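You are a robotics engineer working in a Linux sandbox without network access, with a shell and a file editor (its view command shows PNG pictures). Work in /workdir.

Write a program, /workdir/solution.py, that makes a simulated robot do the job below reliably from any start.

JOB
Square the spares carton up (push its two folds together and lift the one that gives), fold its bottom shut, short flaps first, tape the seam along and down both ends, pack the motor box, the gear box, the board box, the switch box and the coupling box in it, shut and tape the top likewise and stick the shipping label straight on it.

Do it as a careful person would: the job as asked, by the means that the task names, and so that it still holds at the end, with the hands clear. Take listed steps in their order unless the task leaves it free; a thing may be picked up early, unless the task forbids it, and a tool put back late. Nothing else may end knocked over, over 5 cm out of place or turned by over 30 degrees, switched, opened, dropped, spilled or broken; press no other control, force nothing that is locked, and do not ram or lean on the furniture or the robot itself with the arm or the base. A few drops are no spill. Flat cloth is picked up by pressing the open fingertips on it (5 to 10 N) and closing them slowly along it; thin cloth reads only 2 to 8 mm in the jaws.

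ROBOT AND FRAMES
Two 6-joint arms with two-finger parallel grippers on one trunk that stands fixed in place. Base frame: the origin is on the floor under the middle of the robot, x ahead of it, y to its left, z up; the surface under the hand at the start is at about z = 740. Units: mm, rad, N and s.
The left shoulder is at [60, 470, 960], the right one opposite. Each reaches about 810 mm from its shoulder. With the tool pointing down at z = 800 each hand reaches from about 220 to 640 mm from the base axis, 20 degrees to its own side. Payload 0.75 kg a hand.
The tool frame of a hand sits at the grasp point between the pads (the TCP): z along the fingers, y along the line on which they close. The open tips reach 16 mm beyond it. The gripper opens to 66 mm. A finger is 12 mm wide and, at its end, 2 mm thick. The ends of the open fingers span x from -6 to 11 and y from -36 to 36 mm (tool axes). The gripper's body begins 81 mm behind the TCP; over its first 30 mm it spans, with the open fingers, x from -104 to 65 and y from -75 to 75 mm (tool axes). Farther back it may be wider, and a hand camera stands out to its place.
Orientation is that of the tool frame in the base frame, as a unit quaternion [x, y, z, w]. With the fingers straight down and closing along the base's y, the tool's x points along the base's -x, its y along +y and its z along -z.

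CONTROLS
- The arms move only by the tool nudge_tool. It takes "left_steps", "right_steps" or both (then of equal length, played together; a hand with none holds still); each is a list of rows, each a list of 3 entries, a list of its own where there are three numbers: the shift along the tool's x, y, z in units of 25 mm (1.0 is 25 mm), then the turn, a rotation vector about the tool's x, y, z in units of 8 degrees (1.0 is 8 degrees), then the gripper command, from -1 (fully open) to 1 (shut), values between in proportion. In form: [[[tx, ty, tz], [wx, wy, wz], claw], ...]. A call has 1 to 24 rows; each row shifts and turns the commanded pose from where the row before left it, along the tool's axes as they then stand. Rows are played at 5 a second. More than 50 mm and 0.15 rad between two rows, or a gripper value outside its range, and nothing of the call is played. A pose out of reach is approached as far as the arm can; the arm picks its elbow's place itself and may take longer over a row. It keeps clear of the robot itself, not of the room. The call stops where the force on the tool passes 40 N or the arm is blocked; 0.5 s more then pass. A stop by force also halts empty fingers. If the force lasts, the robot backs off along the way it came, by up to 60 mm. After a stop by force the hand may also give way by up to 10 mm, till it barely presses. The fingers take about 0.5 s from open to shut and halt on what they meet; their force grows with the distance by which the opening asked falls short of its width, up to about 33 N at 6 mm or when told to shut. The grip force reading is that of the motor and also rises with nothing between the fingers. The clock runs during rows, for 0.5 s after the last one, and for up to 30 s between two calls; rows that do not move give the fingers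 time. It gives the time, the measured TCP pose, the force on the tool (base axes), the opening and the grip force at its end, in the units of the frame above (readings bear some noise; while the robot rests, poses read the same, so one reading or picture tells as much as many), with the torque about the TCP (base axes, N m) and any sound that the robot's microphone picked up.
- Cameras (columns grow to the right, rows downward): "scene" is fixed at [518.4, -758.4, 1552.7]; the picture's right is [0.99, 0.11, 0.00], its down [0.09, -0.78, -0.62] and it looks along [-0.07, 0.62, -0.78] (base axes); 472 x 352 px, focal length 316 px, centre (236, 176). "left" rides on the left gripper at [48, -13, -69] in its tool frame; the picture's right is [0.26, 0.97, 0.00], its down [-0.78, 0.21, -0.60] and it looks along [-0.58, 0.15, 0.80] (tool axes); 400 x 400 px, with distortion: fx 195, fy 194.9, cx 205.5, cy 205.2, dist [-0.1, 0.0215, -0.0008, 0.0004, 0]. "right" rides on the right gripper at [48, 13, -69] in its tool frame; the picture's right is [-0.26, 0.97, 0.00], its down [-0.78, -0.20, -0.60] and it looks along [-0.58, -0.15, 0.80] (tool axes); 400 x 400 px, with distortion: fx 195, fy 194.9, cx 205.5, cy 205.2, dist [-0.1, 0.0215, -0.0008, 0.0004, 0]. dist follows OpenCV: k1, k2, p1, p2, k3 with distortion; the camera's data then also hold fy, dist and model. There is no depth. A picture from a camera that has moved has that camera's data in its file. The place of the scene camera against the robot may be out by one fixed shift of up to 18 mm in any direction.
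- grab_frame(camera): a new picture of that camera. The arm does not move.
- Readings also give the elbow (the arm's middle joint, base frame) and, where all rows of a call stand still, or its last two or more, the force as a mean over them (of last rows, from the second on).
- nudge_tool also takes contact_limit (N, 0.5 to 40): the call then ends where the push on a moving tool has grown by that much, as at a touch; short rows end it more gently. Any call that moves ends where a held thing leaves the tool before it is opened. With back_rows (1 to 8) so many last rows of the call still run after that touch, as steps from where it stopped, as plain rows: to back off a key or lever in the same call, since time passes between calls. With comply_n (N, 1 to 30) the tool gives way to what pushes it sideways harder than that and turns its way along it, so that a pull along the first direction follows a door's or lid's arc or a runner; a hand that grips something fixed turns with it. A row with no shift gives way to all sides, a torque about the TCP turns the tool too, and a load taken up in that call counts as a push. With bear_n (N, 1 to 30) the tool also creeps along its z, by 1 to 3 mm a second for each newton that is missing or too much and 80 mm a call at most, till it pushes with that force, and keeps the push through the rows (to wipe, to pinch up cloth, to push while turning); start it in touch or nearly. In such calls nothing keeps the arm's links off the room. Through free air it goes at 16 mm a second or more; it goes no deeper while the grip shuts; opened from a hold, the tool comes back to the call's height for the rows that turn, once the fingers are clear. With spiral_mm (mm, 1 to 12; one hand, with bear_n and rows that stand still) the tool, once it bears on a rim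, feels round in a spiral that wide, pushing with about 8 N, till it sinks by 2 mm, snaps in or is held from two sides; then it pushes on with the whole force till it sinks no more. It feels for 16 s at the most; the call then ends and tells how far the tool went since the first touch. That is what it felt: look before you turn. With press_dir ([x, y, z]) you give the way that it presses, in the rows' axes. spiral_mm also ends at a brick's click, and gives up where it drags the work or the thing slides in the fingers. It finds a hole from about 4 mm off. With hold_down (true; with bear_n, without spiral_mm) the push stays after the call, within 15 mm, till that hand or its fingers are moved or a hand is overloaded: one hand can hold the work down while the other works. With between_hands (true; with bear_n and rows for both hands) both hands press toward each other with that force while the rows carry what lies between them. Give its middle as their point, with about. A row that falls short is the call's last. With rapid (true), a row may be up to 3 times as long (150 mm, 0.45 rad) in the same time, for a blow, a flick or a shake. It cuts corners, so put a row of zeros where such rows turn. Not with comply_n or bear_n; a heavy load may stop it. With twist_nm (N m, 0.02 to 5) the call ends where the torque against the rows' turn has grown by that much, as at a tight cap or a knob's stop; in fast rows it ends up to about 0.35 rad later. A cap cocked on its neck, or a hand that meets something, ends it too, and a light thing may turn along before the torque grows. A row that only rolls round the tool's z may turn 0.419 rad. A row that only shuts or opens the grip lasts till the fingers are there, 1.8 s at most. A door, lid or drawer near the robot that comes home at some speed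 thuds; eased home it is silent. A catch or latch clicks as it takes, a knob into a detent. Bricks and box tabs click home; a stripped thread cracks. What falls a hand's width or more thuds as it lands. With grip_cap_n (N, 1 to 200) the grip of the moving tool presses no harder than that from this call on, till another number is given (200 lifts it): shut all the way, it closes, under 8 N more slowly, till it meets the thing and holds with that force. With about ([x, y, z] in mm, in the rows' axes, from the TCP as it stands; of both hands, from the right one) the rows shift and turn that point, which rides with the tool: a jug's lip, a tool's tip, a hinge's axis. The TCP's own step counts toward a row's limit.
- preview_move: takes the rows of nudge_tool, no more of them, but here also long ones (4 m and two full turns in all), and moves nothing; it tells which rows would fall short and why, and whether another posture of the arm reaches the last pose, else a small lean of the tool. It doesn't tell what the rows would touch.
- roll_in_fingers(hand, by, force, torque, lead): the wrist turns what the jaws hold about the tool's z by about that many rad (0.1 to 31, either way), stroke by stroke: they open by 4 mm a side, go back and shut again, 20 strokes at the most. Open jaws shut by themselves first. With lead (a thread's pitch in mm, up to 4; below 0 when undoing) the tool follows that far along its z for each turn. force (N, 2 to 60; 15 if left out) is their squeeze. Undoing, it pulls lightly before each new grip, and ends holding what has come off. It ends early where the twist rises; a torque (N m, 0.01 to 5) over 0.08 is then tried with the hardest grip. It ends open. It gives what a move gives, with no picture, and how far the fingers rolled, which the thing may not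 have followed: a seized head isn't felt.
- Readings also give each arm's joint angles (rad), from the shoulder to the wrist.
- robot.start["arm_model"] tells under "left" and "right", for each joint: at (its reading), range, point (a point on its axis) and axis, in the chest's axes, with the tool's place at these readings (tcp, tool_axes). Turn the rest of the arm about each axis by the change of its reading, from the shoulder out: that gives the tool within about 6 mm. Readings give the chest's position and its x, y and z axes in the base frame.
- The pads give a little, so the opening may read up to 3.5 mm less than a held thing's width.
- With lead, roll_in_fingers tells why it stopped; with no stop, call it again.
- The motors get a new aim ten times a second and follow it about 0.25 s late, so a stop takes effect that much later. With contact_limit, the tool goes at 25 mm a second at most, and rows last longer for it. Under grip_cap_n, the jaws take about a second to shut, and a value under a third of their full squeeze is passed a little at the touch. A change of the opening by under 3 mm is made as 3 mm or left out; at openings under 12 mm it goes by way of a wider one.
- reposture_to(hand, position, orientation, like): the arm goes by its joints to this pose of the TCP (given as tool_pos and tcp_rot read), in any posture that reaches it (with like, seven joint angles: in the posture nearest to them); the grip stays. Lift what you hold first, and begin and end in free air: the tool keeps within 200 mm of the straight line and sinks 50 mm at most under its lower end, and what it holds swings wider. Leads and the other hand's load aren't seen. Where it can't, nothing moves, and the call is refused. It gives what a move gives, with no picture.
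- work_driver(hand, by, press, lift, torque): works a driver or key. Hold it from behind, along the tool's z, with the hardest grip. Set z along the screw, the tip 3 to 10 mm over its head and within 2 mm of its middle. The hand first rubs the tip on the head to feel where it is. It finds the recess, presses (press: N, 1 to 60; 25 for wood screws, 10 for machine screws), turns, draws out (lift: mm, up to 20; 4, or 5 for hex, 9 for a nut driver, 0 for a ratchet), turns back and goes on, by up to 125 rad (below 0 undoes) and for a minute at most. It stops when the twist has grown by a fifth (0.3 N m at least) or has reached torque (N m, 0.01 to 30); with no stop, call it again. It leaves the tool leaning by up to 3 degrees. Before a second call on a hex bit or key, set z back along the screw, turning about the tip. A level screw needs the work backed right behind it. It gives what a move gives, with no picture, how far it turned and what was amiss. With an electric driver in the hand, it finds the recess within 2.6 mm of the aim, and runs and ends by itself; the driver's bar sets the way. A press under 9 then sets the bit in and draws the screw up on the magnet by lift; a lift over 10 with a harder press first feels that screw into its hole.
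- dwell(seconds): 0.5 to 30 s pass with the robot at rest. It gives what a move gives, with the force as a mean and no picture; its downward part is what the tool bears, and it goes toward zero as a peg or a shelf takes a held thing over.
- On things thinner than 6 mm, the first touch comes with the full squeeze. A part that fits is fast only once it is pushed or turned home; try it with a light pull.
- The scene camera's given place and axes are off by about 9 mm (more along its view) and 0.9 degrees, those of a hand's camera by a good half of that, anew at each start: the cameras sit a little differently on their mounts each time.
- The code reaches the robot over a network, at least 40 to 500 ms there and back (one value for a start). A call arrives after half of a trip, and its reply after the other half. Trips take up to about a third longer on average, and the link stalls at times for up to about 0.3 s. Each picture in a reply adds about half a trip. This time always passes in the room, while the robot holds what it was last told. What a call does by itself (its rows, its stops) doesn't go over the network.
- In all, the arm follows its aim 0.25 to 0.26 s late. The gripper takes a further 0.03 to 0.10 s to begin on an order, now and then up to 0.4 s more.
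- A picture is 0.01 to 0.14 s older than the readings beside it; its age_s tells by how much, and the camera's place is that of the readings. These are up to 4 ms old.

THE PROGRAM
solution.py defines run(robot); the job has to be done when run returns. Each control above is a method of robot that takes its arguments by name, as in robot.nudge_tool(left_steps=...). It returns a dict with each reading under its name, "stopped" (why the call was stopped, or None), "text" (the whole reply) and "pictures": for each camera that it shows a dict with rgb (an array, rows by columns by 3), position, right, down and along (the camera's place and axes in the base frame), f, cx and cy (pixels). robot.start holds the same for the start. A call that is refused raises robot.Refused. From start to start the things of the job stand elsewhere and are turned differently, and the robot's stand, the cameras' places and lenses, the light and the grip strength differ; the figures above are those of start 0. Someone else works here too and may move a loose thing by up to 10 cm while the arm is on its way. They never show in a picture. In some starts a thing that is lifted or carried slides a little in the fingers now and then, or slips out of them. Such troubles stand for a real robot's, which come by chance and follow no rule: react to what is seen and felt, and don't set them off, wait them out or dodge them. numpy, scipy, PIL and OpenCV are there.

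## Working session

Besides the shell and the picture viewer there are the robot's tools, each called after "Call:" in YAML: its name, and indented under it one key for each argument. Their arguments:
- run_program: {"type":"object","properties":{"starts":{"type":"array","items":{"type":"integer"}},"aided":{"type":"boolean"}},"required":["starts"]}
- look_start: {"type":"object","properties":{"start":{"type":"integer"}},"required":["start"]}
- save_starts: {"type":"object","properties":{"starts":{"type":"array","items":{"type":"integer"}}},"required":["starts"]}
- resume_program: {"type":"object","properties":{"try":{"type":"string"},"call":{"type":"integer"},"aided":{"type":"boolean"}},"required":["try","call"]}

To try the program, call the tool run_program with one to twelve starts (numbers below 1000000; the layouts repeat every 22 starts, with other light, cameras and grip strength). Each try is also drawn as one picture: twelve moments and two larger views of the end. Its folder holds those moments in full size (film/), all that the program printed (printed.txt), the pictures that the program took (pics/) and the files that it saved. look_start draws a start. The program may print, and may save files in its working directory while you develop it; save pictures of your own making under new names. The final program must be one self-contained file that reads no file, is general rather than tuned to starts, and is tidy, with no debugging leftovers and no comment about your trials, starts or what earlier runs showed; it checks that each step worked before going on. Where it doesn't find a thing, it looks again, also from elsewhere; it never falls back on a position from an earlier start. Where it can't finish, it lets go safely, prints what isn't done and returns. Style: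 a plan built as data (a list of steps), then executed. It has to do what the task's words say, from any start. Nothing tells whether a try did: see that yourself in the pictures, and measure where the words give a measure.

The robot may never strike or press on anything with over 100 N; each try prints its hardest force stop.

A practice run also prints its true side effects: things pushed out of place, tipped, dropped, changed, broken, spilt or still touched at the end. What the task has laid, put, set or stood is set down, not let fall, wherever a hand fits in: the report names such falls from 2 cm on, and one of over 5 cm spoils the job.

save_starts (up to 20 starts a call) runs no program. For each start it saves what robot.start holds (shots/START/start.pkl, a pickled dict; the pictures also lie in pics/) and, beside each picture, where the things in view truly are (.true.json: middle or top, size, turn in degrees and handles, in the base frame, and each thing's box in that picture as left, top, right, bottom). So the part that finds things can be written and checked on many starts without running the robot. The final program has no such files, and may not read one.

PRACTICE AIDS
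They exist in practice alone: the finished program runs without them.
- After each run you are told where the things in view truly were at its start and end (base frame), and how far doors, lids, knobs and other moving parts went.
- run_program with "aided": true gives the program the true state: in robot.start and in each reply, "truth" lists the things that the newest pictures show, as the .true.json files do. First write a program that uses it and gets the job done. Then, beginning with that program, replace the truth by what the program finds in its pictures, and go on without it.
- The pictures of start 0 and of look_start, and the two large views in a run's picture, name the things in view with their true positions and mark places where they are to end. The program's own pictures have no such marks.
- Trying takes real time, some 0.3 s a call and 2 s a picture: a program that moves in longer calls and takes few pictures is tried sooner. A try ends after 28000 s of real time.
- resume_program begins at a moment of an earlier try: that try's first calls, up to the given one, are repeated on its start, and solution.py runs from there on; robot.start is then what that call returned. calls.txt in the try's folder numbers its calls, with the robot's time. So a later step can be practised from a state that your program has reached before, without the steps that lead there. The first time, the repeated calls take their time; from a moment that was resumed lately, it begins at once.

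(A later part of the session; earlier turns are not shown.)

```bash
cd /workdir && cat src/a_geometry.py src/b_things.py
```

```text
"""Erect, tape, pack, close and label the spares carton with two arms.

Lengths are in mm. Joint angles are in rad, all other angles in degrees.
A pose is (position, axes), with the frame's axes as the columns of a matrix.
"""
import copy
import itertools
from dataclasses import dataclass, replace

import cv2
import numpy as np
from scipy.ndimage import map_coordinates, uniform_filter1d
from scipy.optimize import least_squares
from scipy.spatial.transform import Rotation

HANDS = ('left', 'right')
OTHER = {'left': 'right', 'right': 'left'}
TABLE = 740.0
UP = np.array([0.0, 0.0, 1.0])
SIGNS = np.array(list(itertools.product((-1.0, 1.0), repeat=3)))
LATTICE = np.array(list(itertools.product((-1.0, 0.0, 1.0), repeat=3)))


class Failed(Exception):
    """A step did not have the result it should have."""


class Slipped(Failed):
    """A held thing has left the fingers."""


# ---------------------------------------------------------------- geometry

def vec(*values):
    return np.array(values, float)


def norm(v):
    return float(np.linalg.norm(v))


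def unit(v):
    return np.asarray(v, float) / norm(v)


def cross(a, b):
    return vec(a[1] * b[2] - a[2] * b[1], a[2] * b[0] - a[0] * b[2], a[0] * b[1] - a[1] * b[0])


def sin(degrees):
    return np.sin(np.radians(degrees))


def cos(degrees):
    return np.cos(np.radians(degrees))


def heading(yaw, dip=0.0):
    """Unit vector along the compass angle yaw, pointing down by dip."""
    return vec(cos(yaw) * cos(dip), sin(yaw) * cos(dip), -sin(dip))


def bearing(v):
    return float(np.degrees(np.arctan2(v[1], v[0])))


def ramp(value, zero, one):
    return np.clip((value - zero) / (one - zero), 0, 1)


def turn(axis, rad):
    """Rotation about coordinate axis 0, 1 or 2; rad may be an array."""
    i, j = (axis + 1) % 3, (axis + 2) % 3
    m = np.zeros(np.shape(rad) + (3, 3))
    m[..., axis, axis] = 1
    m[..., i, i] = m[..., j, j] = np.cos(rad)
    m[..., j, i] = np.sin(rad)
    m[..., i, j] = -m[..., j, i]
    return m


def yawed(yaw):
    return turn(2, np.radians(yaw))


def spin(rotation_vector):
    return cv2.Rodrigues(np.array(rotation_vector, float))[0]


def spin_of(axes):
    return Rotation.from_matrix(axes).as_rotvec()


def axes_zx(z, x):
    z = unit(z)
    x = unit(x - z * (x @ z))
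    return np.column_stack([x, cross(z, x), z])


def axes_zy(z, y):
    z = unit(z)
    y = unit(y - z * (y @ z))
    return np.column_stack([cross(y, z), y, z])


def compose(a, b):
    return a[0] + a[1] @ b[0], a[1] @ b[1]


def invert(a):
    return -a[1].T @ a[0], a[1].T


def shifted(pose, shift):
    return (pose[0] + shift,) + tuple(pose[1:])


def between(a, b, stride, swing):
    """Poses from a (left out) to b, at most stride mm and swing rad apart."""
    return blend(a, b, step_count(a, b, stride, swing))


def step_count(a, b, stride, swing):
    need = max(norm(b[0] - a[0]) / stride, norm(spin_of(a[1].T @ b[1])) / swing)
    return max(1, int(np.ceil(need - 1e-6)))


def blend(a, b, count):
    twist = spin_of(a[1].T @ b[1])
    return [(a[0] + (b[0] - a[0]) * t, a[1] @ spin(twist * t))
            for t in np.arange(1, count + 1) / count]


def block(centre, axes, size):
    """A cuboid as four rows: its centre and its three half edges."""
    return np.vstack([centre, (axes * np.asarray(size, float) / 2).T])


def corners(blocks):
    blocks = np.asarray(blocks)
    return blocks[..., :1, :] + SIGNS @ blocks[..., 1:, :]


def room_to_blocks(balls, blocks):
    """Distance of each ball (x, y, z, radius) from the nearest block."""
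    blocks = np.asarray(blocks)
    half = np.linalg.norm(blocks[:, 1:], axis=2)
    edges = blocks[:, 1:] / half[..., None]
    along = (balls[..., :3] @ edges.reshape(-1, 3).T).reshape(balls.shape[:-1] + half.shape)
    out = np.abs(along - np.einsum('nij,nj->ni', edges, blocks[:, 0])) - half
    distance = np.linalg.norm(np.maximum(out, 0), axis=-1) + np.minimum(out.max(-1), 0)
    return distance.min(-1) - balls[..., 3]


def room_between(blocks, others):
    """Distance between two sets of blocks, going by points spread over them."""
    def spread(parts):
        points = np.asarray(parts)[:, :1] + LATTICE @ np.asarray(parts)[:, 1:]
        return np.insert(points.reshape(-1, 3), 3, 0, axis=1)
    return min(room_to_blocks(spread(blocks), others).min(),
               room_to_blocks(spread(others), blocks).min())


def room_to_balls(balls, others):
    """Distance of each ball from the nearest of the other balls."""
    a, b = balls[..., :3], others[:, :3]
    square = (a * a).sum(-1)[..., None] + (b * b).sum(-1) - 2 * a @ b.T
    return (np.sqrt(np.maximum(square, 0)) - others[:, 3]).min(-1) - balls[..., 3]


# -------------------------------------------------------------- kinematics

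SHOULDER = {'left': vec(60, 470, 960), 'right': vec(60, -470, 960)}
MIRROR = {'left': vec(-1, 1, 1, -1, 1, -1), 'right': np.ones(6)}
CAMERA = {'left': vec(48, -13, -69), 'right': vec(48, 13, -69)}
UPPER_ARM, FOREARM, HAND_LENGTH, CRANK = 305.9, 300.0, 199.7, 0.1974
REACH = 600.0
LOWEST = vec(-3.054, -1.815, 0.035, -3.054, -1.833, -3.054)
HIGHEST = vec(3.054, 1.222, 3.107, 3.054, 2.199, 3.054)
TOOL_IN_WRIST = np.array([[0, 0, 1.0], [0, 1, 0], [-1, 0, 0]])
OPEN, SHUT = 66.0, 0.0
TIP = 16.0
FINGER_SHAPE = vec(-1.6, 8.3, 0, 2, -24.8, 21.4, 6.4, 29.4)
PLATFORM = block(vec(-120, 0, 783), np.eye(3), (600, 1400, 100))


def joints(reading, hand):
    angles = reading[f'{hand}_joint angles']
    return vec(*angles[:2], *angles[3:]) * MIRROR[hand]


def links(hand, q):
    """Tool position and axes, elbow, wrist and joint axes; q may be a stack of postures."""
    q = np.asarray(q, float)
    waist = turn(2, q[..., 0])
    elbow = SHOULDER[hand] + (waist @ turn(1, q[..., 1] + CRANK))[..., 2] * UPPER_ARM
    forearm = waist @ turn(1, q[..., 1] + q[..., 2] - np.pi / 2)
    wrist = elbow + forearm[..., 0] * FOREARM
    rolled = forearm @ turn(0, q[..., 3])
    axes = rolled @ turn(1, q[..., 4]) @ turn(0, q[..., 5]) @ TOOL_IN_WRIST
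    hinges = (waist[..., 2], waist[..., 1], waist[..., 1], forearm[..., 0], rolled[..., 1],
              axes[..., 2])
    return wrist + axes[..., 2] * HAND_LENGTH, axes, elbow, wrist, hinges


def forward(hand, q):
    return links(hand, q)[:2]


def inverse(hand, pose, flipped):
    """Joint angles for a tool pose, and how far the wrist is from the shoulder."""
    wrist = pose[0] - pose[1][:, 2] * HAND_LENGTH - SHOULDER[hand]
    span = norm(wrist)
    length = np.clip(span, 20, UPPER_ARM + FOREARM - 1e-6)
    slope = np.arctan2(np.hypot(wrist[0], wrist[1]), wrist[2])
    inner = np.arccos((UPPER_ARM ** 2 + length ** 2 - FOREARM ** 2) / (2 * UPPER_ARM * length))
    outer = np.arccos((FOREARM ** 2 + length ** 2 - UPPER_ARM ** 2) / (2 * FOREARM * length))
    waist, shoulder = np.arctan2(wrist[1], wrist[0]), slope - inner - CRANK
    elbow = slope + outer - shoulder
    rest = (turn(2, waist) @ turn(1, shoulder + elbow - np.pi / 2)).T @ pose[1] @ TOOL_IN_WRIST.T
    side = -1 if flipped else 1
    bend = side * np.arccos(np.clip(rest[0, 0], -1, 1))
    roll = np.arctan2(side * rest[1, 0], -side * rest[2, 0])
    twist = np.arctan2(side * rest[0, 1], side * rest[0, 2])
    return vec(waist, shoulder, elbow, roll, bend, twist), span


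def follow(hand, poses, flipped, offset):
    """Postures along straight moves through the poses, and about how many mm they have to spare."""
    fine = [poses[0]] + [p for a, b in zip(poses, poses[1:]) for p in between(a, b, 30, 0.15)]
    path, spans = zip(*(inverse(hand, pose, flipped) for pose in fine))
    path = np.array(path)
    jump = np.abs(np.diff(path, axis=0)).max(initial=0)
    read = path - offset
    spare = min((read - LOWEST).min() - 0.03, (HIGHEST - read).min() - 0.03,
                np.abs(read[:, 4]).min() - 0.12, 0.8 - jump)
    return path, min(spare * 200, REACH - max(spans))


def joint_torques(hand, q, forces):
    """Joint torques (N m) of forces given as (point, force, number of joints that bear it)."""
    _, _, elbow, wrist, hinges = links(hand, q)
    pivots = [SHOULDER[hand]] * 2 + [elbow] + [wrist] * 3
    torque = np.zeros(6)
    for point, force, count in forces:
        for j in range(count):
            torque[j] += cross(point - pivots[j], force) @ hinges[j] / 1000
    return torque


def hand_balls(hand, gap):
    """The gripper as balls in its tool frame; the first FINGER_BALLS are the fingers."""
    balls = []
    for z, side in itertools.product((13, 4, -6, -18, -32, -46, -62), (-1, 1)):
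        share = min(1, (TIP - z) / 64)
        radius = 1 + 10 * share
        spread = (6 + 22 * share if z > -55 else 19) - radius
        balls += [(x + 1, side * (gap / 2 + 6 * share + radius), z, radius + 1)
                  for x in (-spread, 0, spread)]
    balls += [(x, y, -91, 15) for x in (-7, 7) for y in np.linspace(-63, 63, 7)]
    balls += [(-8, 0, -122, 28), (-8, 0, -150, 28), (0, 0, -180, 26), (0, 0, -200, 28),
              (-45, 0, -115, 20), (-62, 0, -110, 21), (-82, 0, -107, 27),
              (30, CAMERA[hand][1], -84, 9), (49, CAMERA[hand][1], -75, 14)]
    return np.array(balls, float)


FINGER_BALLS = 42
FOREARM_BALLS = np.array([(0.12, 36), (0.25, 38), (0.38, 30), (0.5, 26), (0.62, 26), (0.75, 30),
                          (0.88, 36), (1, 40)])
UPPER_ARM_BALLS = np.array([(0.15, 36), (0.3, 36), (0.45, 36), (0.6, 36), (0.75, 36), (0.9, 40)])


def arm_balls(hand, q, on_tool):
    """The whole arm as balls in the base frame, beginning with the balls on_tool."""
    position, axes, elbow, wrist, _ = (np.asarray(part) for part in links(hand, q))
    centres = [position[..., None, :] + on_tool[:, :3] @ np.swapaxes(axes, -1, -2)]
    for start, end, balls in ((wrist, elbow, FOREARM_BALLS),
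                              (elbow, SHOULDER[hand], UPPER_ARM_BALLS)):
        centres.append(start[..., None, :] + balls[:, :1] * (end - start)[..., None, :])
    centres = np.concatenate(centres, axis=-2)
    radii = np.concatenate([on_tool[:, 3], FOREARM_BALLS[:, 1], UPPER_ARM_BALLS[:, 1]])
    radii = np.broadcast_to(radii[:, None], centres.shape[:-1] + (1,))
    return np.concatenate([centres, radii], axis=-1)


def touching(point, normal, axes, gap, across=0.0):
    """Waypoint that sets the fingers' end (across: along the jaws' line) on a face."""
    corner = np.interp(axes[:, 0] @ normal, (-0.2, 0.2), FINGER_SHAPE[1::-1])
    return point - axes @ vec(corner, across, TIP), axes, gap


def pushing(waypoint, force):
    return tuple(waypoint[:3]) + (force,)


def force_of(waypoint):
    return waypoint[3] if len(waypoint) > 3 else np.zeros(3)


def drawn_back(waypoint, distance, gap):
    return waypoint[0] - waypoint[1][:, 2] * distance, waypoint[1], gap


# ------------------------------------------------------------------ things

BOXES = {'motor box': ('blue', (92, 48, 46)), 'gear box': ('yellow', (62, 50, 32)),
         'board box': ('green', (75, 50, 22)), 'switch box': ('red', (56, 40, 26)),
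         'coupling box': ('white', (56, 38, 30))}
LENGTH, WIDTH, BOARD, FLAP = 240.0, 170.0, 4.0, 86.0
LONG_CREASE, SHORT_CREASE = 50.5, 46.5
SIDES = ('left', 'right', 'front', 'back')
FEEDER_SIZE, LABEL_SIZE, LABEL_AHEAD = (118, 120, 75), (114, 76), 25.0


@dataclass
class Carton:
    """The carton as a tube with a flap at either end of each wall.

    Its axes run toward the left (short) wall, toward the front (long) wall and along the tube,
    toward the upper flaps. The flaps' angles are in the order of SIDES; 90 is shut.
    """
    centre: np.ndarray
    axes: np.ndarray
    opening: float = 90.0
    upper: tuple = (0, 0, 0, 0)
    lower: tuple = (0, 0, 0, 0)

    @classmethod
    def lying(cls, x, y, yaw, opening):
        """Lying on the long wall whose middle is at (x, y); yaw points to its left."""
        left = heading(yaw)
        rise = UP * sin(opening) - left * cos(opening)
        centre = vec(x, y, TABLE + BOARD) + rise * WIDTH / 2
        return cls(centre, np.column_stack([left, -UP, cross(UP, left)]), opening)

    @classmethod
    def standing(cls, x, y, yaw, opening=90.0, upper=(0, 0, 0, 0), shut_below=False):
        height = LONG_CREASE + (1 if shut_below else FLAP + 1)
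        return cls(vec(x, y, TABLE + height), yawed(yaw), opening, tuple(upper),
                   (90 * shut_below,) * 4)

    @property
    def yaw(self):
        return bearing(self.axes[:, 0])

    def wall(self, side):
        """Middle of a wall's inner face, its outward normal, direction, length and half height."""
        left, front, _ = self.axes.T
        across = front * sin(self.opening) + left * cos(self.opening)
        if side in ('left', 'right'):
            sign = 1 if side == 'left' else -1
            outward = sign * (left * sin(self.opening) - front * cos(self.opening))
            return self.centre + sign * left * LENGTH / 2, outward, across, WIDTH, SHORT_CREASE
        sign = 1 if side == 'front' else -1
        return self.centre + sign * across * WIDTH / 2, sign * front, left, LENGTH, LONG_CREASE

    def blocks(self):
        """The four walls, then the upper and the lower flaps."""
        walls, flaps, axis = [], {1: [], -1: []}, self.axes[:, 2]
        for side, upper, lower in zip(SIDES, self.upper, self.lower):
            middle, outward, along, length, half = self.wall(side)
            walls.append([middle + outward * BOARD / 2, along * length / 2, axis * half,
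                          outward * BOARD / 2])
            for end, angle in ((1, upper), (-1, lower)):
                radial = end * axis * cos(angle) - outward * sin(angle)
                face = outward * cos(angle) + end * axis * sin(angle)
                crease = middle + outward * BOARD / 2 + end * axis * (half - sin(angle))
                flaps[end].append([crease + radial * FLAP / 2, along * (length / 2 - 3),
                                   radial * FLAP / 2, face * BOARD / 2])
        return np.array(walls + flaps[1] + flaps[-1])

    def opened(self, opening):
        """The same tube with another opening and its back wall where it is."""
        other = replace(self, opening=opening)
        return replace(other, centre=self.centre + self.wall('back')[0] - other.wall('back')[0])

    def folded(self, **angles):
        return replace(self, upper=tuple(angles.get(s, a) for s, a in zip(SIDES, self.upper)))

    def at(self, left, front, above):
        """A point given along the carton's axes, from the middle of its shut upper face."""
        return self.centre + self.axes @ vec(left, front, above + LONG_CREASE + 1)

    def flap(self, side, angle, along, radius):
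        """A point inside an upper flap, with the flap's radial, normal and crease directions."""
        middle, outward, crease, _, half = self.wall(side)
        axis = self.axes[:, 2]
        radial = axis * cos(angle) - outward * sin(angle)
        point = middle + outward * BOARD / 2 + axis * half + crease * along + radial * radius
        return point, radial, outward * cos(angle) + axis * sin(angle), crease

    def pinch(self, side, angle, along, lean, gap=SHUT, radius=70):
        """Waypoint that holds a flap by its faces; the hand leans along the crease."""
        point, radial, _, crease = self.flap(side, angle, along, radius)
        return point, axes_zx(-radial * cos(lean) - crease * sin(lean), crease), gap

    def press(self, side, angle, along, radius, axes, gap=SHUT, across=0.0):
        """Waypoint with a fingertip that holds a flap at a fold angle against its spring."""
        point, radial, normal, _ = self.flap(side, angle, along, radius)
        spring = self.wall(side)[3] * (0.39 + 0.0238 * angle) / radius * (angle >= 0)
        return pushing(touching(point + normal * BOARD / 2, normal, axes, gap, across),
                       -spring * (normal + 0.4 * cos(angle) * radial))

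    def stroke(self, side, angle, along, lean, tilt, gap, radius=56):
        """Waypoint with the hand as in a pinch at angle tilt and its outer tip on the flap."""
        axes = self.pinch(side, tilt, along, lean)[1]
        outer = np.sign(axes[:, 1] @ self.flap(side, tilt, along, radius)[2])
        return self.press(side, angle, along, radius, axes, gap, outer * gap / 2)


def box_block(size, x, y, yaw, floor=TABLE):
    return block(vec(x, y, floor + size[2] / 2), yawed(yaw), size)


def label_block(x, y, yaw):
    """The label on its feeder; yaw points from the free end to the feeder's back."""
    return box_block(LABEL_SIZE + (0.4,), x, y, yaw, TABLE + FEEDER_SIZE[2])


def feeder_block(x, y, yaw):
    return box_block(FEEDER_SIZE, *(vec(x, y, 0) + heading(yaw) * LABEL_AHEAD)[:2], yaw)


# The tape gun's frame: x from the handle to the roller, z along the roll's axle.
GUN_HEIGHT = 29.0
ROLL, ROLLER = vec(38, 7.5, 0), vec(141.5, -50.5, 0)
HANDLE = block(vec(-89, -17, 0), np.eye(3), (128, 22, 32))
HUB = np.array([ROLL + heading(a) * 37 + UP * 26 for a in range(0, 360, 15)])
GUN_BALLS = np.array(
    [(*ROLLER[:2], z, 12) for z in (-14, 0, 14)]
    + [(*(ROLL + heading(a) * 40)[:2], z, 15) for a in range(0, 360, 30) for z in (-12, 12)]
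    + [(x, -17, 0, 16) for x in np.linspace(-140, -30, 7)]
    + [(x, y, z, 10) for x, y in ((128, -22), (110, -35), (110, -10)) for z in (-18, 18)], float)


def gun_lying(x, y, yaw):
    return vec(x, y, TABLE + GUN_HEIGHT), yawed(yaw)


def gun_red_parts(pose):
    return [pose[0] + part @ pose[1].T for part in (corners(HANDLE), HUB)]


def gun_blocks(pose):
    parts = (HANDLE, block(ROLL, np.eye(3), (110, 110, 58)),
             block(vec(122, -32, 0), np.eye(3), (64, 62, 58)))
    return [np.vstack([pose[0] + pose[1] @ part[0], part[1:] @ pose[1].T]) for part in parts]
```

```bash
cd /workdir && cat src/f_arms.py src/g_bench.py
```

```text
# ------------------------------------------------------------------ motion

ROWS, ROW_SHIFT, ROW_TURN = 24, 49.5, 0.149
STIFFNESS = vec(76, 160, 220, 45, 42, 12)
GRAVITY = vec(0, 0, -9.81)
STRAIGHT_WRIST = 0.25
TRAVEL_ROOM = 22.0
TABLE_TOP = block(vec(700, -200, TABLE - 50), np.eye(3), (1000, 2200, 100))
NOTHING = np.zeros((0, 4))


def joint_path(hand, route):
    """Postures along a route of postures, at most one row apart."""
    path = [route[0]]
    for a, b in zip(route, route[1:]):
        position, axes = forward(hand, np.linspace(a, b, 13))
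        shift = np.linalg.norm(np.diff(position, axis=0), axis=1).max()
        twist = np.linalg.norm(np.diff(axes, axis=0), axis=(1, 2)).max() / np.sqrt(2)
        count = int(np.ceil(max(12 * shift / 46, 12 * twist / 0.14, np.abs(b - a).max() / 0.2)))
        path += list(np.linspace(a, b, count + 1)[1:])


class Arm:
    """One arm's aim, what it holds, and the commands that get it there despite sag and friction."""

    def __init__(self, hand, aim):
        self.hand, self.aim, self.gap = hand, aim, OPEN
        self.sense, self.bias = np.zeros(6), np.zeros(6)
        self.command, self.command_known = forward(hand, aim), False
        self.force = np.zeros(3)
        self.hold(NOTHING)

    def hold(self, balls, mass=0.0, middle=np.zeros(3), contact=vec(0, 0, TIP)):
        """Say what the hand holds, and with which point it pushes; all in the tool frame."""
        self.held, self.mass, self.middle, self.contact = balls, mass, middle, contact

    @property
    def pose(self):
        return forward(self.hand, self.aim)

    @property
    def waypoint(self):
        return self.pose + (self.gap, self.force)

    @property
    def flipped(self):
        return self.aim[4] < 0

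    def balls(self, postures, gap):
        return arm_balls(self.hand, postures, np.vstack([self.held, hand_balls(self.hand, gap)]))

    def order(self, q, offset):
        """Take q as the aim; gives the joint angles to command for it."""
        self.sense = np.clip(self.sense + (q - self.aim) / 0.004, -1, 1)
        self.aim = q
        position, axes, elbow, wrist, _ = links(self.hand, q)
        own = joint_torques(self.hand, q, [
            (0.3 * SHOULDER[self.hand] + 0.7 * elbow, 0.8 * GRAVITY, 2),
            ((elbow + wrist) / 2, 0.75 * GRAVITY, 3), (wrist + axes[:, 2] * 75, 0.85 * GRAVITY, 6)])
        load = joint_torques(self.hand, q, [(position + axes @ self.middle, self.mass * GRAVITY, 6),
                                            (position + axes @ self.contact, -self.force, 6)])
        sag = own * vec(0, 0.0028, 0.0027, 0.017, 0.004, 0) + load / STIFFNESS
        friction = vec(0.0047, 0.0032 + 0.0012 * abs(own[1]), 0.008, 0.002, 0.0016, 0.005)
        command = q - offset - sag - self.bias + friction * self.sense
        command[2] = max(command[2], CRANK + 0.2)
        return command

    def row(self, q, gap, force, offset):
        """The row of nudge_tool that leads toward a posture, an opening and a push."""
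        self.force = force
        shift, axes = compose(invert(self.command), forward(self.hand, self.order(q, offset)))
        shift, twist = (np.round(step * limit / max(limit, norm(step)), 6)
                        for step, limit in ((shift, ROW_SHIFT), (spin_of(axes), ROW_TURN)))
        self.command, self.gap = compose(self.command, (shift, spin(twist))), gap
        return [(shift / 25).tolist(), (twist / np.radians(8)).tolist(), float(1 - 2 * gap / OPEN)]


class Rig:
    """The robot in true coordinates.

    A waypoint is (position, axes, opening of the fingers), and may have a force to push with.
    """

    def __init__(self, robot):
        self.robot, self.reading = robot, robot.start
        self.calibration = Calibration(robot.start)
        self.arms = {hand: Arm(hand, joints(robot.start, hand)) for hand in HANDS}
        self.things = {'table': [TABLE_TOP], 'platform': [PLATFORM]}
        self.random = np.random.default_rng(1)

    def posture(self, hand):
        return joints(self.reading, hand) + self.calibration.offset[hand]

    def pose(self, hand):
        return forward(hand, self.posture(hand))

    def gap(self, hand):
        return self.reading[f'{hand}_finger_gap']

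    def lag(self, hand):
        """How far the tool is from where it should be."""
        return self.pose(hand)[0] - self.arms[hand].pose[0]

    def look(self, camera):
        self.reading = {**self.reading, **self.robot.grab_frame(camera=camera)}
        return self.calibration.place(View(self.reading, camera))

    def call(self, control, hands, **arguments):
        """Use a control that moves; after a stop, the arms carry on from where they are."""
        try:
            self.reading = getattr(self.robot, control)(**arguments)
            trouble = self.reading['stopped']
            if not trouble and 'out of reach' in self.reading['text']:
                trouble = 'a pose was out of reach'
        except self.robot.Refused as refusal:
            trouble = f'refused: {refusal}'
        if trouble:
            for hand in hands:
                arm = self.arms[hand]
                arm.aim, arm.force = self.posture(hand), np.zeros(3)
                arm.sense, arm.bias = np.zeros(6), np.zeros(6)
                arm.command, arm.command_known = forward(hand, joints(self.reading, hand)), False
            raise (Slipped if 'left the tool' in trouble else Failed)(trouble)

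    def play(self, stages, **options):
        """Run each hand through its list of (posture, opening, force), one row for each."""
        for first in range(0, min(map(len, stages.values())), ROWS):
            rows = {f'{hand}_steps': [self.arms[hand].row(*state, self.calibration.offset[hand])
                                      for state in stage[first:first + ROWS]]
                    for hand, stage in stages.items()}
            self.call('nudge_tool', stages, **rows, **options)

    def reposture(self, hand, q):
        arm = self.arms[hand]
        command = arm.order(q, self.calibration.offset[hand])
        arm.command, arm.command_known = forward(hand, command), True
        self.call('reposture_to', [hand], hand=hand, position=arm.command[0].tolist(),
                  orientation=Rotation.from_matrix(arm.command[1]).as_quat().tolist(),
                  like=np.insert(command * MIRROR[hand], 2, 0).tolist())

    def together(self, paths, stride=36.0, swing=0.12, **options):
        """Straight moves through each hand's waypoints, at most stride mm and swing rad a row."""
        paths = {hand: [self.arms[hand].waypoint] + list(points) for hand, points in paths.items()}
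        counts = np.max([[max(step_count(a, b, stride, swing),
                              int(2.4 * norm(force_of(b) - force_of(a)) / stride))
                          for a, b in zip(points, points[1:])] for points in paths.values()], axis=0)
        stages = {hand: [] for hand in paths}
        for hand, points in paths.items():
            flipped = self.arms[hand].flipped
            if follow(hand, points, flipped, self.calibration.offset[hand])[1] < -6:
                raise Failed(f'the {hand} arm cannot follow its way')
            for a, b, count in zip(points, points[1:], counts):
                gaps = np.linspace(a[2] if min(a[2], b[2]) >= 12 else b[2], b[2], count + 1)
                forces = np.linspace(force_of(a), force_of(b), count + 1)
                postures = [inverse(hand, pose, flipped)[0] for pose in blend(a, b, count)]
                stages[hand] += zip(postures, gaps[1:], forces[1:])
        self.play(stages, **options)

    def move(self, hand, points, stride=36.0, swing=0.12, **options):
        self.together({hand: points}, stride, swing, **options)

    def shift(self, hand, shift, stride=36.0):
        self.move(hand, [shifted(self.arms[hand].waypoint[:3], shift)], stride)

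    def grip(self, hand, gap, **options):
        arm = self.arms[hand]
        self.play({hand: [(arm.aim, gap, arm.force)] * 2}, **options)

    def settle(self, hand):
        """In free air, take out what is left of the arm's error."""
        arm = self.arms[hand]
        aim, arm.aim = arm.aim, self.posture(hand)
        arm.bias = arm.bias + arm.aim - aim
        self.play({hand: [(aim, arm.gap, arm.force)] * 2})

    def room(self, hand, postures, gap, touched=(), without=()):
        """The arm's clearance in each posture; fingers and load may be touching some things."""
        arm, other = self.arms[hand], self.arms[OTHER[hand]]
        balls = arm.balls(postures, gap)
        room = np.full(balls.shape[:-1], 200.0)
        if 'arm' not in without:
            room = room_to_balls(balls, other.balls(other.aim, other.gap))
        tool = np.s_[..., :-len(FOREARM_BALLS) - len(UPPER_ARM_BALLS)]
        room[tool] = np.minimum(room, room_to_balls(balls, np.array([[*SHOULDER[hand], 110]])))[tool]
        for first, names in ((0, set(self.things) - set(touched)),
                             (len(arm.held) + FINGER_BALLS, set(self.things) & set(touched))):
            blocks = [part for name in names - set(without) for part in self.things[name]]
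            if blocks:
                room[..., first:] = np.minimum(room[..., first:],
                                               room_to_blocks(balls[..., first:, :], blocks))
        return room.min(-1)

    def path_through(self, hand, points, flips):
        """Postures through the waypoints with the handier of the wrist's two ways, and the slack."""
        aim, offset = self.arms[hand].aim, self.calibration.offset[hand]
        return max((follow(hand, points, flipped, offset) for flipped in flips),
                   key=lambda way: min(way[1], 20) - np.abs(way[0][0] - aim).sum() / 2)

    def ease(self, hand, points, touched=(), without=('arm',), flips=(False, True)):
        """The margin, in mm, by which an arm can follow waypoints clear of everything."""
        path, slack = self.path_through(hand, points, flips)
        if slack < 0:
            return slack
        gap = max(point[2] for point in points)
        return min(slack, self.room(hand, path, gap, touched, without).min())

    def route(self, hand, goal, gap):
        """Postures of a free way: the straight one, ever higher ones, then ones that swerve."""
        ends = np.array([self.arms[hand].aim, goal])
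        room_at_ends = self.room(hand, ends, gap)
        lift, inset = vec(0, -1, 0, 0, 0, 0), vec(1, 1, 3, 1, 1, 1) / 10
        lifts = sorted(itertools.product((0, 0.12, 0.25, 0.45), repeat=2), key=sum)
        least, best_vias, best_path = np.inf, None, None
        for attempt in range(400):
            if attempt < len(lifts):
                vias = np.linspace(*(ends + np.outer(lifts[attempt], lift)), 3)
            else:
                swerve = self.random.normal(size=(3, 6)) * vec(3, 2, 3, 5, 4, 5) * [[1], [3], [1]]
                vias = np.clip(best_vias + swerve * self.random.uniform(0.05, 0.5) / 10,
                               LOWEST + inset, HIGHEST - inset)
            path = joint_path(hand, [ends[0], *vias, goal])
            away = np.abs(path[:, None] - ends).max(2)
            need = np.minimum(TRAVEL_ROOM, (room_at_ends - 2 + 40 * away).min(1))
            lack = (need - self.room(hand, path, gap)).max() + 100 * (path < LOWEST).any()
            if lack <= 0:
                return path
            if lack + len(path) / 10 < least:
                least, best_vias, best_path = lack + len(path) / 10, vias, path
        if least - len(best_path) / 10 > TRAVEL_ROOM / 2:
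            raise Failed(f'no free way for the {hand} arm')
        return best_path

    def travel(self, hand, goal, gap):
        """Go to a posture by a free way; rows cannot straighten the wrist, so repostures do that."""
        arm = self.arms[hand]
        path, stage = self.route(hand, goal, gap), []
        arm.bias, arm.force = np.zeros(6), np.zeros(3)
        if not arm.command_known:
            self.reposture(hand, arm.aim)
        bent = np.abs(path[:, 4]) > STRAIGHT_WRIST
        bent[[0, -1]] = True
        for i in np.flatnonzero(bent)[1:]:
            if bent[i - 1] and path[i - 1, 4] * path[i, 4] > 0:
                stage.append((path[i], gap, arm.force))
            else:
                self.play({hand: stage})
                self.reposture(hand, path[i])
                stage = []
        self.play({hand: stage + [(goal, gap, arm.force)]})

    def enter(self, hand, points, flips=(False, True)):
        """Go to the first of the waypoints, in a posture from which the others can be followed."""
        path, slack = self.path_through(hand, points, flips)
        if slack < -5:
            raise Failed(f'out of the {hand} arm\'s reach')
        self.travel(hand, path[0], points[0][2])


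# --------------------------------------------------------------- the bench

UNSEEN = [block(vec(600, -200, TABLE + 40), np.eye(3), (800, 2200, 80)),
          block(vec(880, -400, TABLE + 140), np.eye(3), (400, 900, 280))]


def looking(hand, eye, target, roll=0.0):
    """Waypoint with the hand's camera at eye and the target seen clear of the fingers."""
    axes = axes_zx(target - eye, SHOULDER[hand] - eye - UP * 300) @ turn(2, roll)
    axes = axes @ turn(1, 0.44) @ turn(0, -CAMERA[hand][1] / 83)
    return eye - axes @ CAMERA[hand], axes, OPEN


def shade(balls, eye, points):
    """The share of the points that the balls hide from an eye."""
    rays, offsets = points - eye, balls[:, :3] - eye
    along = offsets @ (rays / np.linalg.norm(rays, axis=1, keepdims=True)).T
    return ((offsets ** 2).sum(1)[:, None] - along ** 2 < (balls[:, 3:] + 12) ** 2).any(0).mean()


def nearer_hand(point):
    return min(HANDS, key=lambda hand: norm(point[:2] - SHOULDER[hand][:2]))


class Bench(Rig):
    """The robot together with what it has seen of the things on the table."""

    def __init__(self, robot):
        super().__init__(robot)
        self.things['unseen'] = UNSEEN
        self.carton = self.gun = self.gun_home = self.label = self.site = None
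        self.depth = self.clear = None
        self.packed = []

    def put_carton(self, carton):
        self.carton, self.things['carton'] = carton, list(carton.blocks())

    def put_gun(self, place):
        self.gun, self.things['gun'] = place, gun_blocks(gun_lying(*place))

    def put_label(self, place):
        self.label, self.things['feeder'] = place, [feeder_block(*place), label_block(*place)]

    def loose(self, without=()):
        """The blocks of what stands on the table."""
        return [part for name, blocks in self.things.items() for part in blocks
                if name not in ('table', 'platform', 'unseen', *without)]

    def rest(self, hand):
        """Move an arm aside, to where it hides little of the carton from the scene camera."""
        arm, side = self.arms[hand], np.sign(SHOULDER[hand][1])
        points = (corners(self.things['carton']).reshape(-1, 3) if self.carton
                  else np.insert(GRID[30:90:10, 120:240:10].reshape(-1, 2), 2, TABLE, axis=1))
        postures = [vec(side * waist, -0.45, 1.9, 0, 1.2, 0) for waist in (-0.1, 0.25, 0.6, 0.95)]
        eye = self.calibration.scene[0]
        goal = min(postures, key=lambda q: shade(arm.balls(q, OPEN), eye, points) + side * q[0] / 30)
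        if np.abs(goal - arm.aim).max() > 0.15:
            self.travel(hand, goal, OPEN)

    def make_way(self, hand, points):
        """Send the other arm aside if it is near where this one is to go."""
        path = self.path_through(hand, points, (False, True))[0]
        if self.room(hand, path, OPEN, without=self.things).min() < 70:
            self.rest(OTHER[hand])

    def peek(self, target, height=300.0, hand=None, toward=None):
        """A hand camera's view of a point from above."""
        hand = hand or nearer_hand(target)
        toward = unit((SHOULDER[hand] - target) * (1, 1, 0)) if toward is None else toward
        for back, higher in itertools.product(range(80, 600, 60), (0, 60)):
            point = looking(hand, target + UP * (height + higher) + toward * back, target)
            if self.ease(hand, [point], flips=(False,)) > 15:
                self.make_way(hand, [point])
                self.enter(hand, [point], (False,))
                return self.look(hand)
        raise Failed('no place to look from')

    def sight_of(self, view, name, colour):
        """The evidence for a thing in a view, with all other known things hidden."""
        others = self.loose([name] + self.packed)
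        if others:
            view.hide_pieces(list(corners(others)), 2)
        return Sight.of(view, colour)

    def see_carton(self, make, guess, spread, free_hands=HANDS):
        """Find the carton as make(values); where the view is poor, look again and from elsewhere."""
        guess, spread, views = vec(*guess), vec(*spread), []
        for attempt in range(3):
            if attempt == 1:
                for hand in free_hands:
                    self.rest(hand)
            if attempt == 2:
                views = [self.peek(make(guess).centre, 260, hand) for hand in free_hands[-1:]]
            sights = [self.sight_of(view, 'carton', 'brown')
                      for view in views + [self.look('scene')]]
            wider = spread * np.where(np.arange(len(spread)) < 3, 1 + attempt, 1)
            match = locate(lambda v: corners(make(v).blocks()), guess, wider, sights)
            doubt = np.diag(np.linalg.inv(match.information + np.diag(wider ** -2))) ** 0.5
            if match.good(0.7, 45) and doubt[:3].max() < 1.2:
                self.put_carton(make(match.values))
                return match.values
        raise Failed('the carton does not show where or as it should be')

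    def see_box(self, name, views, reach):
        """Look for a box in the views, within reach of where it was; True if it is found."""
        allowed = (self.depth > 0) & ~cells_near(self.loose([name]), 3)
        if self.gun is not None:
            allowed &= ~cells_near(gun_blocks(gun_lying(*self.gun)), 30)
        if name in self.things:
            allowed &= cells_near(self.things[name], reach)
        found = find_box(name, views, allowed, any_way_up=reach > 200)
        if found is not None:
            self.things[name] = [found]
        return found is not None
```

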